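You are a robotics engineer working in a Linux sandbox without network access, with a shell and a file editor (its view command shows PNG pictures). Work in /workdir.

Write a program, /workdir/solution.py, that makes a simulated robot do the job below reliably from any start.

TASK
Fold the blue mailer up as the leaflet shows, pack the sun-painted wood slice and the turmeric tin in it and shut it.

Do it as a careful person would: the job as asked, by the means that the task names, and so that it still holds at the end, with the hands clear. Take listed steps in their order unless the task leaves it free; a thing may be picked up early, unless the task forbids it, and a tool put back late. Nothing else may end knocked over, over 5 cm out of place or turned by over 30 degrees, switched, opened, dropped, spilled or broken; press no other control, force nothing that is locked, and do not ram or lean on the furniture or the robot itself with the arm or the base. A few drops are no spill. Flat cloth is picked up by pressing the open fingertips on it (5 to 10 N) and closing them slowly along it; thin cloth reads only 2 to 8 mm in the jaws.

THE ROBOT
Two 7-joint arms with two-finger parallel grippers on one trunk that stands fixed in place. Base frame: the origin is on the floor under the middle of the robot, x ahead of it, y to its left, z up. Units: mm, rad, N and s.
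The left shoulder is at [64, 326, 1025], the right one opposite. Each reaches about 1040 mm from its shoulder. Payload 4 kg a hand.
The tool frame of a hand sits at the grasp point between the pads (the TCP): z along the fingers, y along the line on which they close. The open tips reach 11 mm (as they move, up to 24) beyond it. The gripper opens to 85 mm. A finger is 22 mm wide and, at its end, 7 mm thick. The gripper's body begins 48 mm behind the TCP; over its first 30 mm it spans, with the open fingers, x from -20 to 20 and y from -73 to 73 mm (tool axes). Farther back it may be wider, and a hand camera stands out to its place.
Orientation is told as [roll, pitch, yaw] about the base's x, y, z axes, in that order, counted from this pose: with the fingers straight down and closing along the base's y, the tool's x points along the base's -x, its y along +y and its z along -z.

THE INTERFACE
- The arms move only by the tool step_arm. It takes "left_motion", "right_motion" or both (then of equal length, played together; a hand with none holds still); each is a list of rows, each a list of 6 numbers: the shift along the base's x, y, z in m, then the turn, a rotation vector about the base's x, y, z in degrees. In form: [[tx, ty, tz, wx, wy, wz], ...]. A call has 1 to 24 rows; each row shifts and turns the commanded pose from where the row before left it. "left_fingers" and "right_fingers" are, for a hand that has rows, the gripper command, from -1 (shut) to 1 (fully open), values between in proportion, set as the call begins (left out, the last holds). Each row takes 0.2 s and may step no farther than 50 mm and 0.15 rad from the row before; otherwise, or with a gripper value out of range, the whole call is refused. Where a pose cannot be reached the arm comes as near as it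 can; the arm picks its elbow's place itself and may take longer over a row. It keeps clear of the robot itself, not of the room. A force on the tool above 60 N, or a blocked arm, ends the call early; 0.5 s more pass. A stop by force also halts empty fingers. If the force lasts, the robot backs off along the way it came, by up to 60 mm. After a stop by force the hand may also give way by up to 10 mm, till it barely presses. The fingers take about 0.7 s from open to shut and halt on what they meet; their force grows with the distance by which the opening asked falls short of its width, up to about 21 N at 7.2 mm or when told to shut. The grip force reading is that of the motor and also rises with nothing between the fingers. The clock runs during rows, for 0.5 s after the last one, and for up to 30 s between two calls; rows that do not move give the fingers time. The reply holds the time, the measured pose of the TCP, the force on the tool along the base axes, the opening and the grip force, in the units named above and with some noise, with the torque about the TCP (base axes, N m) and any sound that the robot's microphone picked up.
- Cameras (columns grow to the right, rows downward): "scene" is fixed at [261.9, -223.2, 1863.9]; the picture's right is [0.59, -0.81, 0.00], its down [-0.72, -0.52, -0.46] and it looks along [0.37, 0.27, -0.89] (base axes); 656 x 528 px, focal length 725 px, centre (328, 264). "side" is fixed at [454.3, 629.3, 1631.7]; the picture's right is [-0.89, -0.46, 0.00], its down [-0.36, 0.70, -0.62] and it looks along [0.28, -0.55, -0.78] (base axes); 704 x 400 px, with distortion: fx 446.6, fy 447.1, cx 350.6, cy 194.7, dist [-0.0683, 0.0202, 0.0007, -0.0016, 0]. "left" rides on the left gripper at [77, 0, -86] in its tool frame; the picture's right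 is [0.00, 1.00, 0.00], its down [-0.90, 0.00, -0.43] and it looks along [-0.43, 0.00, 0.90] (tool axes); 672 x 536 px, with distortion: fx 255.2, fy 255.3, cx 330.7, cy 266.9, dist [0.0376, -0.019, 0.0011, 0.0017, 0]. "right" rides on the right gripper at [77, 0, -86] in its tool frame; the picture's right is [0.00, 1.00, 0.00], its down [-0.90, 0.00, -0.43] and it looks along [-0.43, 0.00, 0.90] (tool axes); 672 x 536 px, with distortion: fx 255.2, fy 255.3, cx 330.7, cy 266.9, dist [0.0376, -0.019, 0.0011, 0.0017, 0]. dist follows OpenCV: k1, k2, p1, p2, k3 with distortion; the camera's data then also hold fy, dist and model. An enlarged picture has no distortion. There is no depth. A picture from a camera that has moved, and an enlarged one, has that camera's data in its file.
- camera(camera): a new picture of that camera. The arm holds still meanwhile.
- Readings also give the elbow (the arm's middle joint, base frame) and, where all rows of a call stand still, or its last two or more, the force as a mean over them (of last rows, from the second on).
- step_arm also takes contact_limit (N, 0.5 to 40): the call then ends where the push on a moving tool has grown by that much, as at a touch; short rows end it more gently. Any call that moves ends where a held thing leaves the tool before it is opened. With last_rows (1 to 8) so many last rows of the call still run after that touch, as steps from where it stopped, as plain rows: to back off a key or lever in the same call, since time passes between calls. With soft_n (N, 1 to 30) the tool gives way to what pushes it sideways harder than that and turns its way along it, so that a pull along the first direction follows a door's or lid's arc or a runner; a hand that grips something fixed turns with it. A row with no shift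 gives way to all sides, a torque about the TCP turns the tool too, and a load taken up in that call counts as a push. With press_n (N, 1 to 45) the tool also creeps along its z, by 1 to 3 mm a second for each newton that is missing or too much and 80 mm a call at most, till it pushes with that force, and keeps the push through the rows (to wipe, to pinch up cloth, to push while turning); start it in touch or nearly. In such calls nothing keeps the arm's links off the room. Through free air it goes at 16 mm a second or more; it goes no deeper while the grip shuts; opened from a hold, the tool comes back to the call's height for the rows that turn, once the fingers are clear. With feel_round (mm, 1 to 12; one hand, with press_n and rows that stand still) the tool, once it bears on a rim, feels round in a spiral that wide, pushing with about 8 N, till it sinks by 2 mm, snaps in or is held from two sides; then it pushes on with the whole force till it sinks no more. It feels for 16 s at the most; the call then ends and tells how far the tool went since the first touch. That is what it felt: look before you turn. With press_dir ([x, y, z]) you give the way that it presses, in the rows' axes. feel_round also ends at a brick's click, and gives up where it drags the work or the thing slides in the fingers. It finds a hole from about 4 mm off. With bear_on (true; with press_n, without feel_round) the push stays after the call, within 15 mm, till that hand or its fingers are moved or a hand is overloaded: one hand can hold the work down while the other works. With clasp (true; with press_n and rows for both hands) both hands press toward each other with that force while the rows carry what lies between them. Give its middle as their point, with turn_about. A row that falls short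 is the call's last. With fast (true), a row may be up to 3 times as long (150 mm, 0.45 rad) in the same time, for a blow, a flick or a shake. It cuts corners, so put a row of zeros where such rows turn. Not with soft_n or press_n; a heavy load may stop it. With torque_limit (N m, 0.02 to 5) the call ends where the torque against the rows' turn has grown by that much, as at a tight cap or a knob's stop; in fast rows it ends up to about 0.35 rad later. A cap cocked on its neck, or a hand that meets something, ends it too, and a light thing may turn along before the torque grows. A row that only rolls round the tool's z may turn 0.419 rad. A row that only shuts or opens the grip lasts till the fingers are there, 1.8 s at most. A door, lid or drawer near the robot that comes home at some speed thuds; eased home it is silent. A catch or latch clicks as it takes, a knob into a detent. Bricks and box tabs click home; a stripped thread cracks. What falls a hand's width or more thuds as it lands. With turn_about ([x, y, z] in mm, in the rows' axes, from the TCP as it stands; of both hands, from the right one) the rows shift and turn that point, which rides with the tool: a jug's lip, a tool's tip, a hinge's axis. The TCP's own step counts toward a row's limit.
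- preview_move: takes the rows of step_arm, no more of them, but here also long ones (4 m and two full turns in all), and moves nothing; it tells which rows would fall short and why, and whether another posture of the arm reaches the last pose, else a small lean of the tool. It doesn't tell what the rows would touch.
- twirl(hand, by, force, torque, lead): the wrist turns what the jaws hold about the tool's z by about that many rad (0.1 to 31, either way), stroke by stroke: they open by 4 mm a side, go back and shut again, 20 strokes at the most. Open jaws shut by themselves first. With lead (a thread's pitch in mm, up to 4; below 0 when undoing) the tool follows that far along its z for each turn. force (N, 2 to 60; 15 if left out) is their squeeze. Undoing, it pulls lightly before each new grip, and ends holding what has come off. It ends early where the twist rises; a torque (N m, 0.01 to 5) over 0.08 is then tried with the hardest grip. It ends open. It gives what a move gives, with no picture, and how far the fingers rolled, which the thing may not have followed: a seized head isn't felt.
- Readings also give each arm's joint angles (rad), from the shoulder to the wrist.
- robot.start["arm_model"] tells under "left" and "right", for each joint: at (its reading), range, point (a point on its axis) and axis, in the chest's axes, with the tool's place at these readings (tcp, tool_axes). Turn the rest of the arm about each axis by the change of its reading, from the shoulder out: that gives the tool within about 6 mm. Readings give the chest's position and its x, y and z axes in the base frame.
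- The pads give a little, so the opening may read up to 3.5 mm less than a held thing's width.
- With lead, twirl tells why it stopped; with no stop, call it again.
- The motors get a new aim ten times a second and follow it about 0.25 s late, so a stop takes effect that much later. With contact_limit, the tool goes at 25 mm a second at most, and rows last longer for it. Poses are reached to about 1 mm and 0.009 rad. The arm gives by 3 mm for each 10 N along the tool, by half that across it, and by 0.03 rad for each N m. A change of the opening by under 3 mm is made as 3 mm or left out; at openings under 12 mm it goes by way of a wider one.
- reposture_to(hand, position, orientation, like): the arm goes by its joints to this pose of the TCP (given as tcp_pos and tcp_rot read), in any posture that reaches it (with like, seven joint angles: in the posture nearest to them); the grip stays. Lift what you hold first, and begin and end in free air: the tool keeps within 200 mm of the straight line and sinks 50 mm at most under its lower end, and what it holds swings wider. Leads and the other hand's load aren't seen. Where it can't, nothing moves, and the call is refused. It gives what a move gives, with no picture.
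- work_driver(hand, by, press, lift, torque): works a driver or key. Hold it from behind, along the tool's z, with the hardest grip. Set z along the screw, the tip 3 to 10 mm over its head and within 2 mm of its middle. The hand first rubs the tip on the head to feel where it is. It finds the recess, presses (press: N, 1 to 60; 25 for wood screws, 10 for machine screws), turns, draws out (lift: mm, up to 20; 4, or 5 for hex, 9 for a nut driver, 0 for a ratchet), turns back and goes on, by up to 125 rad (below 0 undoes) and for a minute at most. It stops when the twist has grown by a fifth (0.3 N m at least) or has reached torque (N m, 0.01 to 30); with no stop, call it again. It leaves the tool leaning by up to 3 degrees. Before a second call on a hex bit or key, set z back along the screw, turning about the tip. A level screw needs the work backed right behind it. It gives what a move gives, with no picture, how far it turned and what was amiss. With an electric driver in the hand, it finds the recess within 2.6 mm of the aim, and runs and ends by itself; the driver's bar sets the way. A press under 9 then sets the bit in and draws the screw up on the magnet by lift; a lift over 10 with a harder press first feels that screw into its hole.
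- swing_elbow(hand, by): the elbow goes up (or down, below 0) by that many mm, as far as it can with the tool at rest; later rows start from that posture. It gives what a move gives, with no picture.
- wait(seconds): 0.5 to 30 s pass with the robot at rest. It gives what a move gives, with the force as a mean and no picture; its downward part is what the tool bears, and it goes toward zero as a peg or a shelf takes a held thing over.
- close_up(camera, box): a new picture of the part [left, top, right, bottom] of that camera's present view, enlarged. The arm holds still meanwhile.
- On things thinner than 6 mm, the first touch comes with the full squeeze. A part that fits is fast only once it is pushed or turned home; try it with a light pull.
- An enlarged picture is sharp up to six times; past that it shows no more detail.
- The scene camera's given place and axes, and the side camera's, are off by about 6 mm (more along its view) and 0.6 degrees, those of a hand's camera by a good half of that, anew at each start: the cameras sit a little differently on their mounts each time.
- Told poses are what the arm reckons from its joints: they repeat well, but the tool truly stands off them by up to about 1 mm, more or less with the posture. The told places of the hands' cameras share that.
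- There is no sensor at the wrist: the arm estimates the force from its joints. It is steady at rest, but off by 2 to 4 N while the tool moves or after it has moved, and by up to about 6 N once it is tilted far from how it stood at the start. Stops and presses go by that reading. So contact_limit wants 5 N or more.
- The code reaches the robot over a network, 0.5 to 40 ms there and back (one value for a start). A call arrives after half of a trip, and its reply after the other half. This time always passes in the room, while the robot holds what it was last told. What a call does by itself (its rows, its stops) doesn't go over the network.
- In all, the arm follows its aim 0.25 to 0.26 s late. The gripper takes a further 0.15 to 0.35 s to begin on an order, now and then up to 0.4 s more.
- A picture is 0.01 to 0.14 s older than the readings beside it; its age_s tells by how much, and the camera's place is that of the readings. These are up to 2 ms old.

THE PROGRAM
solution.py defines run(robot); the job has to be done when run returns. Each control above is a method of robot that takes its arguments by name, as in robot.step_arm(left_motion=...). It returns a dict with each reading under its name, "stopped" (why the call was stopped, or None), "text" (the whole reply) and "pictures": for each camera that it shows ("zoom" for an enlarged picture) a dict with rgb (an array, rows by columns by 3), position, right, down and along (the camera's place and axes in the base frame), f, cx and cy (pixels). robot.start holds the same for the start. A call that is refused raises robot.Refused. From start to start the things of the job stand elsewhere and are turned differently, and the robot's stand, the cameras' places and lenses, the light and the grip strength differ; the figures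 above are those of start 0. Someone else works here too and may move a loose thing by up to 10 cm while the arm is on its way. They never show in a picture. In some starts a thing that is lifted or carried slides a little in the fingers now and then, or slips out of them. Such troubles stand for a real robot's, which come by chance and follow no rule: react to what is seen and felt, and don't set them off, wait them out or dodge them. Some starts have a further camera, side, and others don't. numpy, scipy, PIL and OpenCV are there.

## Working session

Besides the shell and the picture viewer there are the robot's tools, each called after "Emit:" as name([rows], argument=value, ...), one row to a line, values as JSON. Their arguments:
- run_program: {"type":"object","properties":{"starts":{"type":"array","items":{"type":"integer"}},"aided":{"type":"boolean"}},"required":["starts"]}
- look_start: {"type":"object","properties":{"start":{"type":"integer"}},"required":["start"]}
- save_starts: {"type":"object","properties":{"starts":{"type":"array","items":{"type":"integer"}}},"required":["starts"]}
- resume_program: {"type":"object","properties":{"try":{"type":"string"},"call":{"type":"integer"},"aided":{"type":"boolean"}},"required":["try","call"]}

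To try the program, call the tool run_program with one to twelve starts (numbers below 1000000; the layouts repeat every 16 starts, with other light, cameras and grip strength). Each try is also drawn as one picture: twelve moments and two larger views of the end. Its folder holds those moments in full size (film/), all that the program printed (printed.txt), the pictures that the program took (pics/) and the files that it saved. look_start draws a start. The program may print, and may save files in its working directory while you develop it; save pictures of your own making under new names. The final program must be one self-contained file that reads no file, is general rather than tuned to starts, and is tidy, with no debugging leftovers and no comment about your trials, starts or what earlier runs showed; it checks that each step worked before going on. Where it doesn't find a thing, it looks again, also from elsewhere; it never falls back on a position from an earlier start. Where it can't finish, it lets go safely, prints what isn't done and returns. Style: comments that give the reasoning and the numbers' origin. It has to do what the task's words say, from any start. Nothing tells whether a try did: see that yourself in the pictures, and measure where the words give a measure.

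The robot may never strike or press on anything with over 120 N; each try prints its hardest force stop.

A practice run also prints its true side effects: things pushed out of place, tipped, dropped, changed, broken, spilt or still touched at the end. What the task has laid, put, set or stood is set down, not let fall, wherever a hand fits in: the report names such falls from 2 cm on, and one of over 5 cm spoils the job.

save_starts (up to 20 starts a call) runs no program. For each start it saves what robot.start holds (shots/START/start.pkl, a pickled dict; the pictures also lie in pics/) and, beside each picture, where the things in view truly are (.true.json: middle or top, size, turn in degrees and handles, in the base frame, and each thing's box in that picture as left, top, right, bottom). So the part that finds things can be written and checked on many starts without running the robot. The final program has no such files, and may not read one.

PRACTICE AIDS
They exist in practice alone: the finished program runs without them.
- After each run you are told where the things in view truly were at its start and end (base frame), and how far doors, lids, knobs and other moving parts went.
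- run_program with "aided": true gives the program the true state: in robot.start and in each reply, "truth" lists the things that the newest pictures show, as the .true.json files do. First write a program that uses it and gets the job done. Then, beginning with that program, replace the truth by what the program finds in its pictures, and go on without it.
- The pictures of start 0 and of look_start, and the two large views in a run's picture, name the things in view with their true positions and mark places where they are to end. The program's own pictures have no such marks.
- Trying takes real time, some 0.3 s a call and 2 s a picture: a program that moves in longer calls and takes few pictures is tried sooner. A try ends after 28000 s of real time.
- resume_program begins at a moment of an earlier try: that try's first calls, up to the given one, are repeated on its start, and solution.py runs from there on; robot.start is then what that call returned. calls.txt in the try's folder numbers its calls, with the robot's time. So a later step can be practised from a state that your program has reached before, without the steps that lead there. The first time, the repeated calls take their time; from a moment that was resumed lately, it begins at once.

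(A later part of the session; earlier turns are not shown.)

Emit:
run_program(starts=[20,21,22,23,24,25,26], aided=true)

```text
start 20: the program ran to its end; ended at 786 s after 510 calls; force stops 0; side effects: none; picture: runs/043_start20/film.png
truly, at the start (base frame, mm): blue mailer middle [602.0, -7.0, 741.0], turned -82.0 degrees; sun-painted wood slice middle [652.0, 319.0, 748.0], turned -125.0 degrees; blue mailer inside top [606.0, -6.0, 743.0], turned -82.0 degrees; turmeric tin middle [637.0, -331.0, 748.0], turned -109.0 degrees; blue mailer right inner wall middle [627.0, -183.0, 741.0], turned to -0.0 degrees (shut 90.0, open 0.0); blue mailer right wall top middle [622.0, -151.0, 741.0], turned to -0.0 degrees (shut 90.0, open 0.0); blue mailer right front ear middle [538.0, -119.0, 741.0], turned to -0.0 degrees (shut 90.0, open 0.0); blue mailer right outer wall middle [618.0, -119.0, 741.0], turned to -0.0 degrees (shut 90.0, open 0.0); blue mailer left inner wall middle [578.0, 169.0, 741.0], turned to -0.0 degrees (shut 90.0, open 0.0); blue mailer left wall top middle [582.0, 138.0, 741.0], turned to -0.0 degrees (shut 90.0, open 0.0); blue mailer left front ear middle [509.0, 84.0, 741.0], turned to -0.0 degrees (shut 90.0, open 0.0); blue mailer left outer wall middle [587.0, 105.0, 741.0], turned to -0.0 degrees (shut 90.0, open 0.0); blue mailer right back ear middle [695.0, -97.0, 741.0], turned to 0.0 degrees (shut 90.0, open 0.0); blue mailer left back ear middle [667.0, 106.0, 741.0], turned to 0.0 degrees (shut 90.0, open 0.0); blue mailer front wall middle [522.0, -18.0, 741.0], turned to 0.0 degrees (shut 90.0, open 0.0); blue mailer right lid wing middle [774.0, -77.0, 741.0], turned to 0.0 degrees (shut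 90.0, open 0.0)
truly, at the end (base frame, mm): blue mailer middle [578.0, 5.0, 741.0], turned -90.0 degrees; sun-painted wood slice middle [595.0, -12.0, 751.0], turned -159.0 degrees; blue mailer inside top [582.0, 5.0, 743.0], turned -90.0 degrees; turmeric tin middle [570.0, 44.0, 751.0], turned -77.0 degrees; blue mailer left wall top middle [578.0, 85.0, 800.0], turned to 93.4 degrees (shut 90.0, open 0.0); blue mailer right wall top middle [578.0, -75.0, 801.0], turned to 87.4 degrees (shut 90.0, open 0.0); blue mailer left front ear middle [549.0, 85.0, 770.0], turned to 89.4 degrees (shut 90.0, open 0.0); blue mailer left outer wall middle [578.0, 89.0, 771.0], turned to 89.5 degrees (shut 90.0, open 0.0); blue mailer left lid wing middle [579.0, 77.0, 777.0], turned to 90.5 degrees (shut 90.0, open 0.0); blue mailer left inner wall middle [578.0, 82.0, 771.0], turned to 85.9 degrees (shut 90.0, open 0.0); blue mailer right front ear middle [548.0, -75.0, 770.0], turned to 89.4 degrees (shut 90.0, open 0.0); blue mailer right outer wall middle [578.0, -78.0, 771.0], turned to 89.5 degrees (shut 90.0, open 0.0); blue mailer right lid wing middle [579.0, -66.0, 777.0], turned to 90.8 degrees (shut 90.0, open 0.0); blue mailer right inner wall middle [578.0, -71.0, 772.0], turned to 91.9 degrees (shut 90.0, open 0.0); blue mailer left back ear middle [606.0, 85.0, 769.0], turned to 89.5 degrees (shut 90.0, open 0.0); blue mailer right back ear middle [606.0, -75.0, 769.0], turned to 89.5 degrees (shut 90.0, open 0.0)
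truly, parts that move: blue mailer right inner wall turns from 90 (shut) to 0 (open) degrees: -0 at the start, -0 to 110.5 on the way, 91.9 at the end; blue mailer right wall top turns from 90 (shut) to 0 (open) degrees: -0 at the start, -0 to 91.7 on the way, 87.4 at the end; blue mailer right front ear turns from 90 (shut) to 0 (open) degrees: -0 at the start, -39 to 172 on the way, 89.4 at the end; blue mailer right outer wall turns from 90 (shut) to 0 (open) degrees: -0 at the start, -0 to 90.5 on the way, 89.5 at the end; blue mailer left inner wall turns from 90 (shut) to 0 (open) degrees: -0 at the start, -0 to 109.4 on the way, 85.9 at the end; blue mailer left wall top turns from 90 (shut) to 0 (open) degrees: -0 at the start, -0.1 to 99.5 on the way, 93.4 at the end; blue mailer left front ear turns from 90 (shut) to 0 (open) degrees: -0 at the start, -39 to 172 on the way, 89.4 at the end; blue mailer left outer wall turns from 90 (shut) to 0 (open) degrees: -0 at the start, -1 to 90.5 on the way, 89.5 at the end
While folding the back wall: INJECTED 89.
While rolling the left side: INJECTED 271.
While folding the tuck flap: INJECTED 385.
While shutting the lid: INJECTED 482.
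The mailer is folded, packed and shut.

start 21: the program ran to its end; ended at 854 s after 550 calls; force stops 0; side effects: none; picture: runs/043_start21/film.png
truly, at the start (base frame, mm): blue mailer middle [616.0, 17.0, 741.0], turned -106.0 degrees; sun-painted wood slice middle [725.0, 302.0, 748.0], turned -87.0 degrees; blue mailer inside top [620.0, 16.0, 743.0], turned -106.0 degrees; turmeric tin middle [691.0, -283.0, 748.0], turned -71.0 degrees; blue mailer right inner wall middle [567.0, -154.0, 741.0], turned to -0.0 degrees (shut 90.0, open 0.0); blue mailer right wall top middle [576.0, -123.0, 741.0], turned to -0.0 degrees (shut 90.0, open 0.0); blue mailer right outer wall middle [585.0, -92.0, 741.0], turned to -0.0 degrees (shut 90.0, open 0.0); blue mailer right front ear middle [512.0, -60.0, 741.0], turned to -0.0 degrees (shut 90.0, open 0.0); blue mailer right back ear middle [665.0, -104.0, 741.0], turned to 0.0 degrees (shut 90.0, open 0.0); blue mailer front wall middle [539.0, 39.0, 741.0], turned to 0.0 degrees (shut 90.0, open 0.0); blue mailer right lid wing middle [745.0, -117.0, 741.0], turned to 0.0 degrees (shut 90.0, open 0.0); blue mailer back wall middle [694.0, -6.0, 741.0], turned to -0.0 degrees (shut 90.0, open 0.0); blue mailer lid middle [771.0, -27.0, 741.0], turned to -0.0 degrees (shut 90.0, open 0.0); blue mailer left front ear middle [568.0, 137.0, 741.0], turned to -0.0 degrees (shut 90.0, open 0.0); blue mailer left outer wall middle [647.0, 125.0, 741.0], turned to -0.0 degrees (shut 90.0, open 0.0); blue mailer left back ear middle [721.0, 93.0, 741.0], turned to 0.0 degrees (shut 90.0, open 0.0)
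truly, at the end (base frame, mm): blue mailer middle [567.0, 16.0, 741.0], turned -98.0 degrees; sun-painted wood slice middle [584.0, -18.0, 751.0], turned -130.0 degrees; blue mailer inside top [571.0, 15.0, 743.0], turned -98.0 degrees; turmeric tin middle [563.0, 46.0, 751.0], turned -47.0 degrees; blue mailer left wall top middle [578.0, 95.0, 800.0], turned to 93.4 degrees (shut 90.0, open 0.0); blue mailer right wall top middle [556.0, -64.0, 801.0], turned to 88.2 degrees (shut 90.0, open 0.0); blue mailer left front ear middle [549.0, 99.0, 770.0], turned to 89.4 degrees (shut 90.0, open 0.0); blue mailer left outer wall middle [578.0, 99.0, 771.0], turned to 89.5 degrees (shut 90.0, open 0.0); blue mailer left lid wing middle [578.0, 87.0, 777.0], turned to 90.0 degrees (shut 90.0, open 0.0); blue mailer left inner wall middle [577.0, 92.0, 771.0], turned to 85.9 degrees (shut 90.0, open 0.0); blue mailer right outer wall middle [556.0, -67.0, 771.0], turned to 89.5 degrees (shut 90.0, open 0.0); blue mailer left back ear middle [606.0, 91.0, 769.0], turned to 89.5 degrees (shut 90.0, open 0.0); blue mailer right lid wing middle [558.0, -55.0, 777.0], turned to 90.2 degrees (shut 90.0, open 0.0); blue mailer right front ear middle [527.0, -59.0, 770.0], turned to 89.4 degrees (shut 90.0, open 0.0); blue mailer right inner wall middle [556.0, -60.0, 772.0], turned to 91.1 degrees (shut 90.0, open 0.0); blue mailer right back ear middle [584.0, -67.0, 769.0], turned to 89.5 degrees (shut 90.0, open 0.0)
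truly, parts that move: blue mailer right inner wall turns from 90 (shut) to 0 (open) degrees: -0 at the start, -0 to 110.4 on the way, 91.1 at the end; blue mailer right wall top turns from 90 (shut) to 0 (open) degrees: -0 at the start, -0 to 90.9 on the way, 88.2 at the end; blue mailer right outer wall turns from 90 (shut) to 0 (open) degrees: -0 at the start, -0 to 90.7 on the way, 89.5 at the end; blue mailer right front ear turns from 90 (shut) to 0 (open) degrees: -0 at the start, -35.7 to 172 on the way, 89.4 at the end; blue mailer right back ear turns from 90 (shut) to 0 (open) degrees: 0 at the start, -28.6 to 172 on the way, 89.5 at the end; blue mailer front wall turns from 90 (shut) to 0 (open) degrees: 0 at the start, 0 to 151.2 on the way, 89.2 at the end; blue mailer right lid wing turns from 90 (shut) to 0 (open) degrees: 0 at the start, 0 to 172 on the way, 90.2 at the end; blue mailer back wall turns from 90 (shut) to 0 (open) degrees: -0 at the start, -0.8 to 149.5 on the way, 90.3 at the end
While folding the back wall: INJECTED 85.
While folding the left front ear: INJECTED 140.
While folding the right front ear: INJECTED 195.
While rolling the left side: INJECTED 293.
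While packing the turmeric tin: INJECTED 390.
While folding the left wing: INJECTED 438.
While shutting the lid: INJECTED 521.
The mailer is folded, packed and shut.

start 22: the program ran to its end; ended at 403 s after 274 calls; force stops 0; side effects: none; picture: runs/043_start22/film.png
truly, at the start (base frame, mm): blue mailer middle [621.0, -43.0, 741.0], turned -122.0 degrees; sun-painted wood slice middle [729.0, 349.0, 748.0], turned -64.0 degrees; blue mailer inside top [624.0, -45.0, 743.0], turned -122.0 degrees; turmeric tin middle [686.0, -303.0, 748.0], turned -109.0 degrees; blue mailer left front ear middle [607.0, 86.0, 741.0], turned to -0.0 degrees (shut 90.0, open 0.0); blue mailer right inner wall middle [527.0, -194.0, 741.0], turned to -0.0 degrees (shut 90.0, open 0.0); blue mailer right wall top middle [544.0, -167.0, 741.0], turned to -0.0 degrees (shut 90.0, open 0.0); blue mailer front wall middle [552.0, 0.0, 741.0], turned to 0.0 degrees (shut 90.0, open 0.0); blue mailer right outer wall middle [561.0, -139.0, 741.0], turned to -0.0 degrees (shut 90.0, open 0.0); blue mailer right back ear middle [634.0, -172.0, 741.0], turned to 0.0 degrees (shut 90.0, open 0.0); blue mailer left outer wall middle [680.0, 53.0, 741.0], turned to -0.0 degrees (shut 90.0, open 0.0); blue mailer left wall top middle [698.0, 81.0, 741.0], turned to -0.0 degrees (shut 90.0, open 0.0); blue mailer left inner wall middle [715.0, 108.0, 741.0], turned to -0.0 degrees (shut 90.0, open 0.0); blue mailer right front ear middle [499.0, -88.0, 741.0], turned to -0.0 degrees (shut 90.0, open 0.0); blue mailer right lid wing middle [708.0, -207.0, 741.0], turned to 0.0 degrees (shut 90.0, open 0.0); blue mailer left back ear middle [742.0, 2.0, 741.0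], turned to 0.0 degrees (shut 90.0, open 0.0)
truly, at the end (base frame, mm): blue mailer middle [460.0, -41.0, 792.0], turned -67.0 degrees; sun-painted wood slice middle [729.0, 349.0, 748.0], turned -64.0 degrees; blue mailer inside top [462.0, -40.0, 788.0], turned -67.0 degrees; turmeric tin middle [744.0, -372.0, 748.0], turned -115.0 degrees; blue mailer right wall top middle [551.0, -132.0, 802.0], turned to 53.1 degrees (shut 90.0, open 0.0); blue mailer right front ear middle [513.0, -106.0, 830.0], turned to 87.5 degrees (shut 90.0, open 0.0); blue mailer right outer wall middle [521.0, -126.0, 797.0], turned to 51.5 degrees (shut 90.0, open 0.0); blue mailer right inner wall middle [563.0, -103.0, 806.0], turned to 33.7 degrees (shut 90.0, open 0.0); blue mailer right back ear middle [526.0, -101.0, 764.0], turned to 86.4 degrees (shut 90.0, open 0.0); blue mailer left inner wall middle [393.0, 123.0, 792.0], turned to 0.9 degrees (shut 90.0, open 0.0); blue mailer front wall middle [477.0, -34.0, 852.0], turned to 83.0 degrees (shut 90.0, open 0.0); blue mailer left wall top middle [404.0, 93.0, 792.0], turned to 1.0 degrees (shut 90.0, open 0.0); blue mailer left front ear middle [451.0, 41.0, 830.0], turned to 90.7 degrees (shut 90.0, open 0.0); blue mailer left lid wing middle [533.0, 91.0, 742.0], turned to 1.2 degrees (shut 90.0, open 0.0); blue mailer right lid wing middle [606.0, -81.0, 742.0], turned to 1.1 degrees (shut 90.0, open 0.0); blue mailer left outer wall middle [416.0, 63.0, 792.0], turned to 0.4 degrees (shut 90.0, open 0.0)
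truly, parts that move: blue mailer left front ear turns from 90 (shut) to 0 (open) degrees: -0 at the start, -33.9 to 172 on the way, 90.7 at the end; blue mailer right inner wall turns from 90 (shut) to 0 (open) degrees: -0 at the start, -0 to 64.2 on the way, 33.7 at the end; blue mailer right wall top turns from 90 (shut) to 0 (open) degrees: -0 at the start, -0 to 93.7 on the way, 53.1 at the end; blue mailer front wall turns from 90 (shut) to 0 (open) degrees: 0 at the start, 0 to 150.8 on the way, 83 at the end; blue mailer right outer wall turns from 90 (shut) to 0 (open) degrees: -0 at the start, -0 to 90.6 on the way, 51.5 at the end; blue mailer right back ear turns from 90 (shut) to 0 (open) degrees: 0 at the start, -30.5 to 172 on the way, 86.4 at the end; blue mailer left outer wall turns from 90 (shut) to 0 (open) degrees: -0 at the start, -0.5 to 6.9 on the way, 0.4 at the end; blue mailer left wall top turns from 90 (shut) to 0 (open) degrees: -0 at the start, -0.1 to 1 on the way, 1 at the end
While folding the right front ear: INJECTED 156.
While rolling the right side: INJECTED 217.
While rolling the right side: the mailer is not seen as it should be.
While rolling the right side: the mailer is not seen as it should be.
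Not done: rolling the right side, rolling the left side, packing the wood slice, packing the turmeric tin, folding the tuck flap, folding the left wing, folding the right wing, shutting the lid.

start 23: the program ran to its end; ended at 819 s after 519 calls; force stops 0; side effects: none; picture: runs/043_start23/film.png
truly, at the start (base frame, mm): blue mailer middle [625.0, -59.0, 741.0], turned -59.0 degrees; sun-painted wood slice middle [594.0, 312.0, 748.0], turned -82.0 degrees; blue mailer inside top [628.0, -57.0, 743.0], turned -59.0 degrees; turmeric tin middle [730.0, -310.0, 748.0], turned -91.0 degrees; blue mailer left inner wall middle [533.0, 93.0, 741.0], turned to -0.0 degrees (shut 90.0, open 0.0); blue mailer left wall top middle [550.0, 66.0, 741.0], turned to -0.0 degrees (shut 90.0, open 0.0); blue mailer left outer wall middle [567.0, 38.0, 741.0], turned to -0.0 degrees (shut 90.0, open 0.0); blue mailer left front ear middle [504.0, -12.0, 741.0], turned to -0.0 degrees (shut 90.0, open 0.0); blue mailer left back ear middle [640.0, 69.0, 741.0], turned to 0.0 degrees (shut 90.0, open 0.0); blue mailer front wall middle [556.0, -101.0, 741.0], turned to 0.0 degrees (shut 90.0, open 0.0); blue mailer left lid wing middle [714.0, 103.0, 741.0], turned to 0.0 degrees (shut 90.0, open 0.0); blue mailer back wall middle [694.0, -18.0, 741.0], turned to -0.0 degrees (shut 90.0, open 0.0)
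truly, at the end (base frame, mm): blue mailer middle [579.0, 10.0, 741.0], turned -89.0 degrees; sun-painted wood slice middle [600.0, -11.0, 751.0], turned -117.0 degrees; blue mailer inside top [583.0, 10.0, 743.0], turned -89.0 degrees; turmeric tin middle [573.0, 45.0, 751.0], turned -55.0 degrees; blue mailer left wall top middle [577.0, 90.0, 800.0], turned to 93.0 degrees (shut 90.0, open 0.0); blue mailer right wall top middle [581.0, -70.0, 801.0], turned to 88.3 degrees (shut 90.0, open 0.0); blue mailer left front ear middle [548.0, 89.0, 770.0], turned to 89.4 degrees (shut 90.0, open 0.0); blue mailer left outer wall middle [577.0, 94.0, 771.0], turned to 89.5 degrees (shut 90.0, open 0.0); blue mailer left lid wing middle [579.0, 82.0, 777.0], turned to 90.0 degrees (shut 90.0, open 0.0); blue mailer left inner wall middle [577.0, 86.0, 771.0], turned to 86.3 degrees (shut 90.0, open 0.0); blue mailer right front ear middle [552.0, -71.0, 770.0], turned to 89.4 degrees (shut 90.0, open 0.0); blue mailer left back ear middle [606.0, 91.0, 769.0], turned to 89.5 degrees (shut 90.0, open 0.0); blue mailer right outer wall middle [581.0, -73.0, 771.0], turned to 89.5 degrees (shut 90.0, open 0.0); blue mailer right lid wing middle [582.0, -62.0, 777.0], turned to 90.0 degrees (shut 90.0, open 0.0); blue mailer right inner wall middle [581.0, -66.0, 772.0], turned to 91.0 degrees (shut 90.0, open 0.0); blue mailer right back ear middle [610.0, -69.0, 769.0], turned to 89.5 degrees (shut 90.0, open 0.0)
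truly, parts that move: blue mailer left inner wall turns from 90 (shut) to 0 (open) degrees: -0 at the start, -0 to 108.2 on the way, 86.3 at the end; blue mailer left wall top turns from 90 (shut) to 0 (open) degrees: -0 at the start, -0 to 99.4 on the way, 93 at the end; blue mailer left outer wall turns from 90 (shut) to 0 (open) degrees: -0 at the start, -1 to 90.5 on the way, 89.5 at the end; blue mailer left front ear turns from 90 (shut) to 0 (open) degrees: -0 at the start, -35.2 to 172 on the way, 89.4 at the end; blue mailer left back ear turns from 90 (shut) to 0 (open) degrees: 0 at the start, -31.1 to 172 on the way, 89.5 at the end; blue mailer front wall turns from 90 (shut) to 0 (open) degrees: 0 at the start, 0 to 151.1 on the way, 89.2 at the end; blue mailer left lid wing turns from 90 (shut) to 0 (open) degrees: 0 at the start, 0 to 172 on the way, 90 at the end; blue mailer back wall turns from 90 (shut) to 0 (open) degrees: -0 at the start, -0.6 to 150.3 on the way, 91.2 at the end
While folding the back wall: INJECTED 108.
While folding the tuck flap: INJECTED 394.
While shutting the lid: INJECTED 491.
The mailer is folded, packed and shut.

start 24: the program ran to its end; ended at 848 s after 534 calls; force stops 0; side effects: none; picture: runs/043_start24/film.png
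truly, at the start (base frame, mm): blue mailer middle [614.0, -28.0, 741.0], turned -95.0 degrees; sun-painted wood slice middle [663.0, 227.0, 748.0], turned -118.0 degrees; blue mailer inside top [618.0, -29.0, 743.0], turned -95.0 degrees; turmeric tin middle [732.0, -265.0, 748.0], turned -103.0 degrees; blue mailer left front ear middle [544.0, 81.0, 741.0], turned to -0.0 degrees (shut 90.0, open 0.0); blue mailer left inner wall middle [630.0, 149.0, 741.0], turned to -0.0 degrees (shut 90.0, open 0.0); blue mailer left wall top middle [627.0, 117.0, 741.0], turned to -0.0 degrees (shut 90.0, open 0.0); blue mailer left outer wall middle [624.0, 84.0, 741.0], turned to -0.0 degrees (shut 90.0, open 0.0); blue mailer front wall middle [534.0, -21.0, 741.0], turned to 0.0 degrees (shut 90.0, open 0.0); blue mailer left back ear middle [703.0, 67.0, 741.0], turned to 0.0 degrees (shut 90.0, open 0.0); blue mailer right inner wall middle [598.0, -205.0, 741.0], turned to -0.0 degrees (shut 90.0, open 0.0); blue mailer right front ear middle [526.0, -123.0, 741.0], turned to -0.0 degrees (shut 90.0, open 0.0); blue mailer right wall top middle [601.0, -173.0, 741.0], turned to -0.0 degrees (shut 90.0, open 0.0); blue mailer back wall middle [695.0, -36.0, 741.0], turned to -0.0 degrees (shut 90.0, open 0.0); blue mailer right outer wall middle [604.0, -141.0, 741.0], turned to -0.0 degrees (shut 90.0, open 0.0); blue mailer left lid wing middle [783.0, 50.0, 741.0], turned to 0.0 degrees (shut 90.0, open 0.0)
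truly, at the end (base frame, mm): blue mailer middle [579.0, 0.0, 741.0], turned -91.0 degrees; sun-painted wood slice middle [597.0, -32.0, 751.0], turned -144.0 degrees; blue mailer inside top [583.0, 0.0, 743.0], turned -91.0 degrees; turmeric tin middle [573.0, 29.0, 751.0], turned -76.0 degrees; blue mailer right wall top middle [578.0, -80.0, 801.0], turned to 90.1 degrees (shut 90.0, open 0.0); blue mailer left wall top middle [579.0, 80.0, 800.0], turned to 93.5 degrees (shut 90.0, open 0.0); blue mailer right front ear middle [549.0, -80.0, 770.0], turned to 89.4 degrees (shut 90.0, open 0.0); blue mailer left front ear middle [550.0, 80.0, 770.0], turned to 89.5 degrees (shut 90.0, open 0.0); blue mailer right outer wall middle [578.0, -84.0, 771.0], turned to 89.5 degrees (shut 90.0, open 0.0); blue mailer left outer wall middle [580.0, 83.0, 771.0], turned to 89.5 degrees (shut 90.0, open 0.0); blue mailer right lid wing middle [579.0, -72.0, 777.0], turned to 90.0 degrees (shut 90.0, open 0.0); blue mailer right inner wall middle [578.0, -77.0, 772.0], turned to 89.2 degrees (shut 90.0, open 0.0); blue mailer left lid wing middle [581.0, 70.0, 777.0], turned to 95.6 degrees (shut 90.0, open 0.0); blue mailer left inner wall middle [579.0, 76.0, 771.0], turned to 85.8 degrees (shut 90.0, open 0.0); blue mailer right back ear middle [606.0, -81.0, 769.0], turned to 89.5 degrees (shut 90.0, open 0.0); blue mailer left back ear middle [608.0, 80.0, 769.0], turned to 89.5 degrees (shut 90.0, open 0.0)
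truly, parts that move: blue mailer left front ear turns from 90 (shut) to 0 (open) degrees: -0 at the start, -38.5 to 172 on the way, 89.5 at the end; blue mailer left inner wall turns from 90 (shut) to 0 (open) degrees: -0 at the start, -0 to 109.7 on the way, 85.8 at the end; blue mailer left wall top turns from 90 (shut) to 0 (open) degrees: -0 at the start, -0.2 to 99.4 on the way, 93.5 at the end; blue mailer left outer wall turns from 90 (shut) to 0 (open) degrees: -0 at the start, -0.6 to 90.5 on the way, 89.5 at the end; blue mailer front wall turns from 90 (shut) to 0 (open) degrees: 0 at the start, 0 to 152.1 on the way, 89.3 at the end; blue mailer left back ear turns from 90 (shut) to 0 (open) degrees: 0 at the start, -30 to 172 on the way, 89.5 at the end; blue mailer right inner wall turns from 90 (shut) to 0 (open) degrees: -0 at the start, -0.1 to 109 on the way, 89.2 at the end; blue mailer right front ear turns from 90 (shut) to 0 (open) degrees: -0 at the start, -38.5 to 172 on the way, 89.4 at the end
While folding the front wall: INJECTED 69.
While rolling the right side: INJECTED 245.
While folding the left wing: INJECTED 421.
While shutting the lid: INJECTED 510.
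The mailer is folded, packed and shut.

start 25: the program ran to its end; ended at 216 s after 146 calls; force stops 0; side effects: none; picture: runs/043_start25/film.png
truly, at the start (base frame, mm): blue mailer middle [626.0, 8.0, 741.0], turned -55.0 degrees; sun-painted wood slice middle [612.0, 261.0, 748.0], turned -117.0 degrees; blue mailer inside top [629.0, 10.0, 743.0], turned -55.0 degrees; turmeric tin middle [776.0, -300.0, 748.0], turned -114.0 degrees; blue mailer left inner wall middle [525.0, 154.0, 741.0], turned to -0.0 degrees (shut 90.0, open 0.0); blue mailer left wall top middle [543.0, 128.0, 741.0], turned to -0.0 degrees (shut 90.0, open 0.0); blue mailer left outer wall middle [562.0, 101.0, 741.0], turned to -0.0 degrees (shut 90.0, open 0.0); blue mailer left back ear middle [633.0, 138.0, 741.0], turned to 0.0 degrees (shut 90.0, open 0.0); blue mailer left front ear middle [502.0, 47.0, 741.0], turned to -0.0 degrees (shut 90.0, open 0.0); blue mailer left lid wing middle [705.0, 177.0, 741.0], turned to 0.0 degrees (shut 90.0, open 0.0); blue mailer back wall middle [693.0, 55.0, 741.0], turned to -0.0 degrees (shut 90.0, open 0.0); blue mailer front wall middle [560.0, -38.0, 741.0], turned to 0.0 degrees (shut 90.0, open 0.0); blue mailer lid middle [758.0, 100.0, 741.0], turned to -0.0 degrees (shut 90.0, open 0.0)
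truly, at the end (base frame, mm): blue mailer middle [624.0, 176.0, 789.0], turned -67.0 degrees; sun-painted wood slice middle [745.0, 372.0, 748.0], turned -107.0 degrees; blue mailer inside top [627.0, 177.0, 786.0], turned -67.0 degrees; turmeric tin middle [776.0, -300.0, 748.0], turned -114.0 degrees; blue mailer left front ear middle [584.0, 270.0, 857.0], turned to -10.6 degrees (shut 90.0, open 0.0); blue mailer left inner wall middle [558.0, 341.0, 790.0], turned to 0.7 degrees (shut 90.0, open 0.0); blue mailer left wall top middle [569.0, 311.0, 790.0], turned to 1.0 degrees (shut 90.0, open 0.0); blue mailer left outer wall middle [581.0, 280.0, 789.0], turned to 1.1 degrees (shut 90.0, open 0.0); blue mailer front wall middle [627.0, 177.0, 854.0], turned to 75.6 degrees (shut 90.0, open 0.0); blue mailer left back ear middle [629.0, 289.0, 742.0], turned to -0.0 degrees (shut 90.0, open 0.0); blue mailer left lid wing middle [707.0, 312.0, 742.0], turned to 0.1 degrees (shut 90.0, open 0.0); blue mailer right front ear middle [663.0, 81.0, 857.0], turned to -10.4 degrees (shut 90.0, open 0.0); blue mailer back wall middle [670.0, 195.0, 742.0], turned to 66.8 degrees (shut 90.0, open 0.0); blue mailer lid middle [743.0, 225.0, 742.0], turned to 0.4 degrees (shut 90.0, open 0.0); blue mailer right outer wall middle [668.0, 71.0, 789.0], turned to 0.3 degrees (shut 90.0, open 0.0); blue mailer tuck flap middle [813.0, 254.0, 742.0], turned to -0.0 degrees (shut 90.0, open 0.0)
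truly, parts that move: blue mailer left inner wall turns from 90 (shut) to 0 (open) degrees: -0 at the start, -0 to 0.7 on the way, 0.7 at the end; blue mailer left wall top turns from 90 (shut) to 0 (open) degrees: -0 at the start, -0 to 1 on the way, 1 at the end; blue mailer left outer wall turns from 90 (shut) to 0 (open) degrees: -0 at the start, -0.5 to 1.1 on the way, 1.1 at the end; blue mailer left back ear turns from 90 (shut) to 0 (open) degrees: 0 at the start, -0.8 to 1.3 on the way, -0 at the end; blue mailer left front ear turns from 90 (shut) to 0 (open) degrees: -0 at the start, -36.2 to -0 on the way, -10.6 at the end; blue mailer left lid wing turns from 90 (shut) to 0 (open) degrees: 0 at the start, 0 to 1.1 on the way, 0.1 at the end; blue mailer back wall turns from 90 (shut) to 0 (open) degrees: -0 at the start, -0.7 to 136.1 on the way, 66.8 at the end; blue mailer front wall turns from 90 (shut) to 0 (open) degrees: 0 at the start, 0 to 151.4 on the way, 75.6 at the end
While folding the back wall: INJECTED 89.
While folding the back wall: the mailer is not seen as it should be.
While folding the back wall: the mailer is not seen as it should be.
Not done: folding the back wall, folding the left front ear, folding the left back ear, folding the right front ear, folding the right back ear, rolling the right side, rolling the left side, packing the wood slice, packing the turmeric tin, folding the tuck flap, folding the left wing, folding the right wing, shutting the lid.

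start 26: the program ran to its end; ended at 789 s after 500 calls; force stops 0; side effects: none; picture: runs/043_start26/film.png
truly, at the start (base frame, mm): blue mailer middle [598.0, 32.0, 741.0], turned -85.0 degrees; sun-painted wood slice middle [765.0, 315.0, 748.0], turned -95.0 degrees; blue mailer inside top [602.0, 32.0, 743.0], turned -85.0 degrees; turmeric tin middle [587.0, -247.0, 748.0], turned -102.0 degrees; blue mailer right inner wall middle [612.0, -145.0, 741.0], turned to -0.0 degrees (shut 90.0, open 0.0); blue mailer right front ear middle [527.0, -77.0, 741.0], turned to -0.0 degrees (shut 90.0, open 0.0); blue mailer right wall top middle [610.0, -113.0, 741.0], turned to -0.0 degrees (shut 90.0, open 0.0); blue mailer right outer wall middle [607.0, -81.0, 741.0], turned to -0.0 degrees (shut 90.0, open 0.0); blue mailer right back ear middle [686.0, -63.0, 741.0], turned to 0.0 degrees (shut 90.0, open 0.0); blue mailer front wall middle [517.0, 25.0, 741.0], turned to 0.0 degrees (shut 90.0, open 0.0); blue mailer back wall middle [679.0, 39.0, 741.0], turned to -0.0 degrees (shut 90.0, open 0.0); blue mailer right lid wing middle [766.0, -48.0, 741.0], turned to 0.0 degrees (shut 90.0, open 0.0); blue mailer left front ear middle [510.0, 128.0, 741.0], turned to -0.0 degrees (shut 90.0, open 0.0)
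truly, at the end (base frame, mm): blue mailer middle [580.0, 2.0, 741.0], turned -90.0 degrees; sun-painted wood slice middle [598.0, -27.0, 751.0], turned -128.0 degrees; blue mailer inside top [584.0, 2.0, 743.0], turned -90.0 degrees; turmeric tin middle [571.0, 32.0, 751.0], turned -78.0 degrees; blue mailer left wall top middle [580.0, 82.0, 800.0], turned to 93.3 degrees (shut 90.0, open 0.0); blue mailer right wall top middle [579.0, -79.0, 801.0], turned to 89.4 degrees (shut 90.0, open 0.0); blue mailer left front ear middle [551.0, 82.0, 770.0], turned to 89.4 degrees (shut 90.0, open 0.0); blue mailer right front ear middle [550.0, -78.0, 770.0], turned to 89.4 degrees (shut 90.0, open 0.0); blue mailer left outer wall middle [580.0, 85.0, 771.0], turned to 89.5 degrees (shut 90.0, open 0.0); blue mailer right outer wall middle [579.0, -82.0, 771.0], turned to 89.5 degrees (shut 90.0, open 0.0); blue mailer left lid wing middle [581.0, 74.0, 777.0], turned to 89.8 degrees (shut 90.0, open 0.0); blue mailer right lid wing middle [581.0, -70.0, 777.0], turned to 90.5 degrees (shut 90.0, open 0.0); blue mailer left inner wall middle [580.0, 78.0, 771.0], turned to 86.0 degrees (shut 90.0, open 0.0); blue mailer right inner wall middle [579.0, -75.0, 772.0], turned to 89.9 degrees (shut 90.0, open 0.0); blue mailer left back ear middle [609.0, 82.0, 769.0], turned to 89.5 degrees (shut 90.0, open 0.0); blue mailer right back ear middle [608.0, -79.0, 769.0], turned to 89.5 degrees (shut 90.0, open 0.0)
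truly, parts that move: blue mailer right inner wall turns from 90 (shut) to 0 (open) degrees: -0 at the start, -0 to 109.5 on the way, 89.9 at the end; blue mailer right front ear turns from 90 (shut) to 0 (open) degrees: -0 at the start, -39.6 to 172 on the way, 89.4 at the end; blue mailer right wall top turns from 90 (shut) to 0 (open) degrees: -0 at the start, -0 to 95 on the way, 89.4 at the end; blue mailer right outer wall turns from 90 (shut) to 0 (open) degrees: -0 at the start, -0 to 90.7 on the way, 89.5 at the end; blue mailer right back ear turns from 90 (shut) to 0 (open) degrees: 0 at the start, -32.9 to 172 on the way, 89.5 at the end; blue mailer front wall turns from 90 (shut) to 0 (open) degrees: 0 at the start, 0 to 152.4 on the way, 89.3 at the end; blue mailer back wall turns from 90 (shut) to 0 (open) degrees: -0 at the start, -0.4 to 150.7 on the way, 91.2 at the end; blue mailer right lid wing turns from 90 (shut) to 0 (open) degrees: 0 at the start, 0 to 172 on the way, 90.5 at the end
While folding the back wall: INJECTED 79.
While folding the left back ear: INJECTED 162.
While rolling the left side: INJECTED 287.
While shutting the lid: INJECTED 476.
The mailer is folded, packed and shut.
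```

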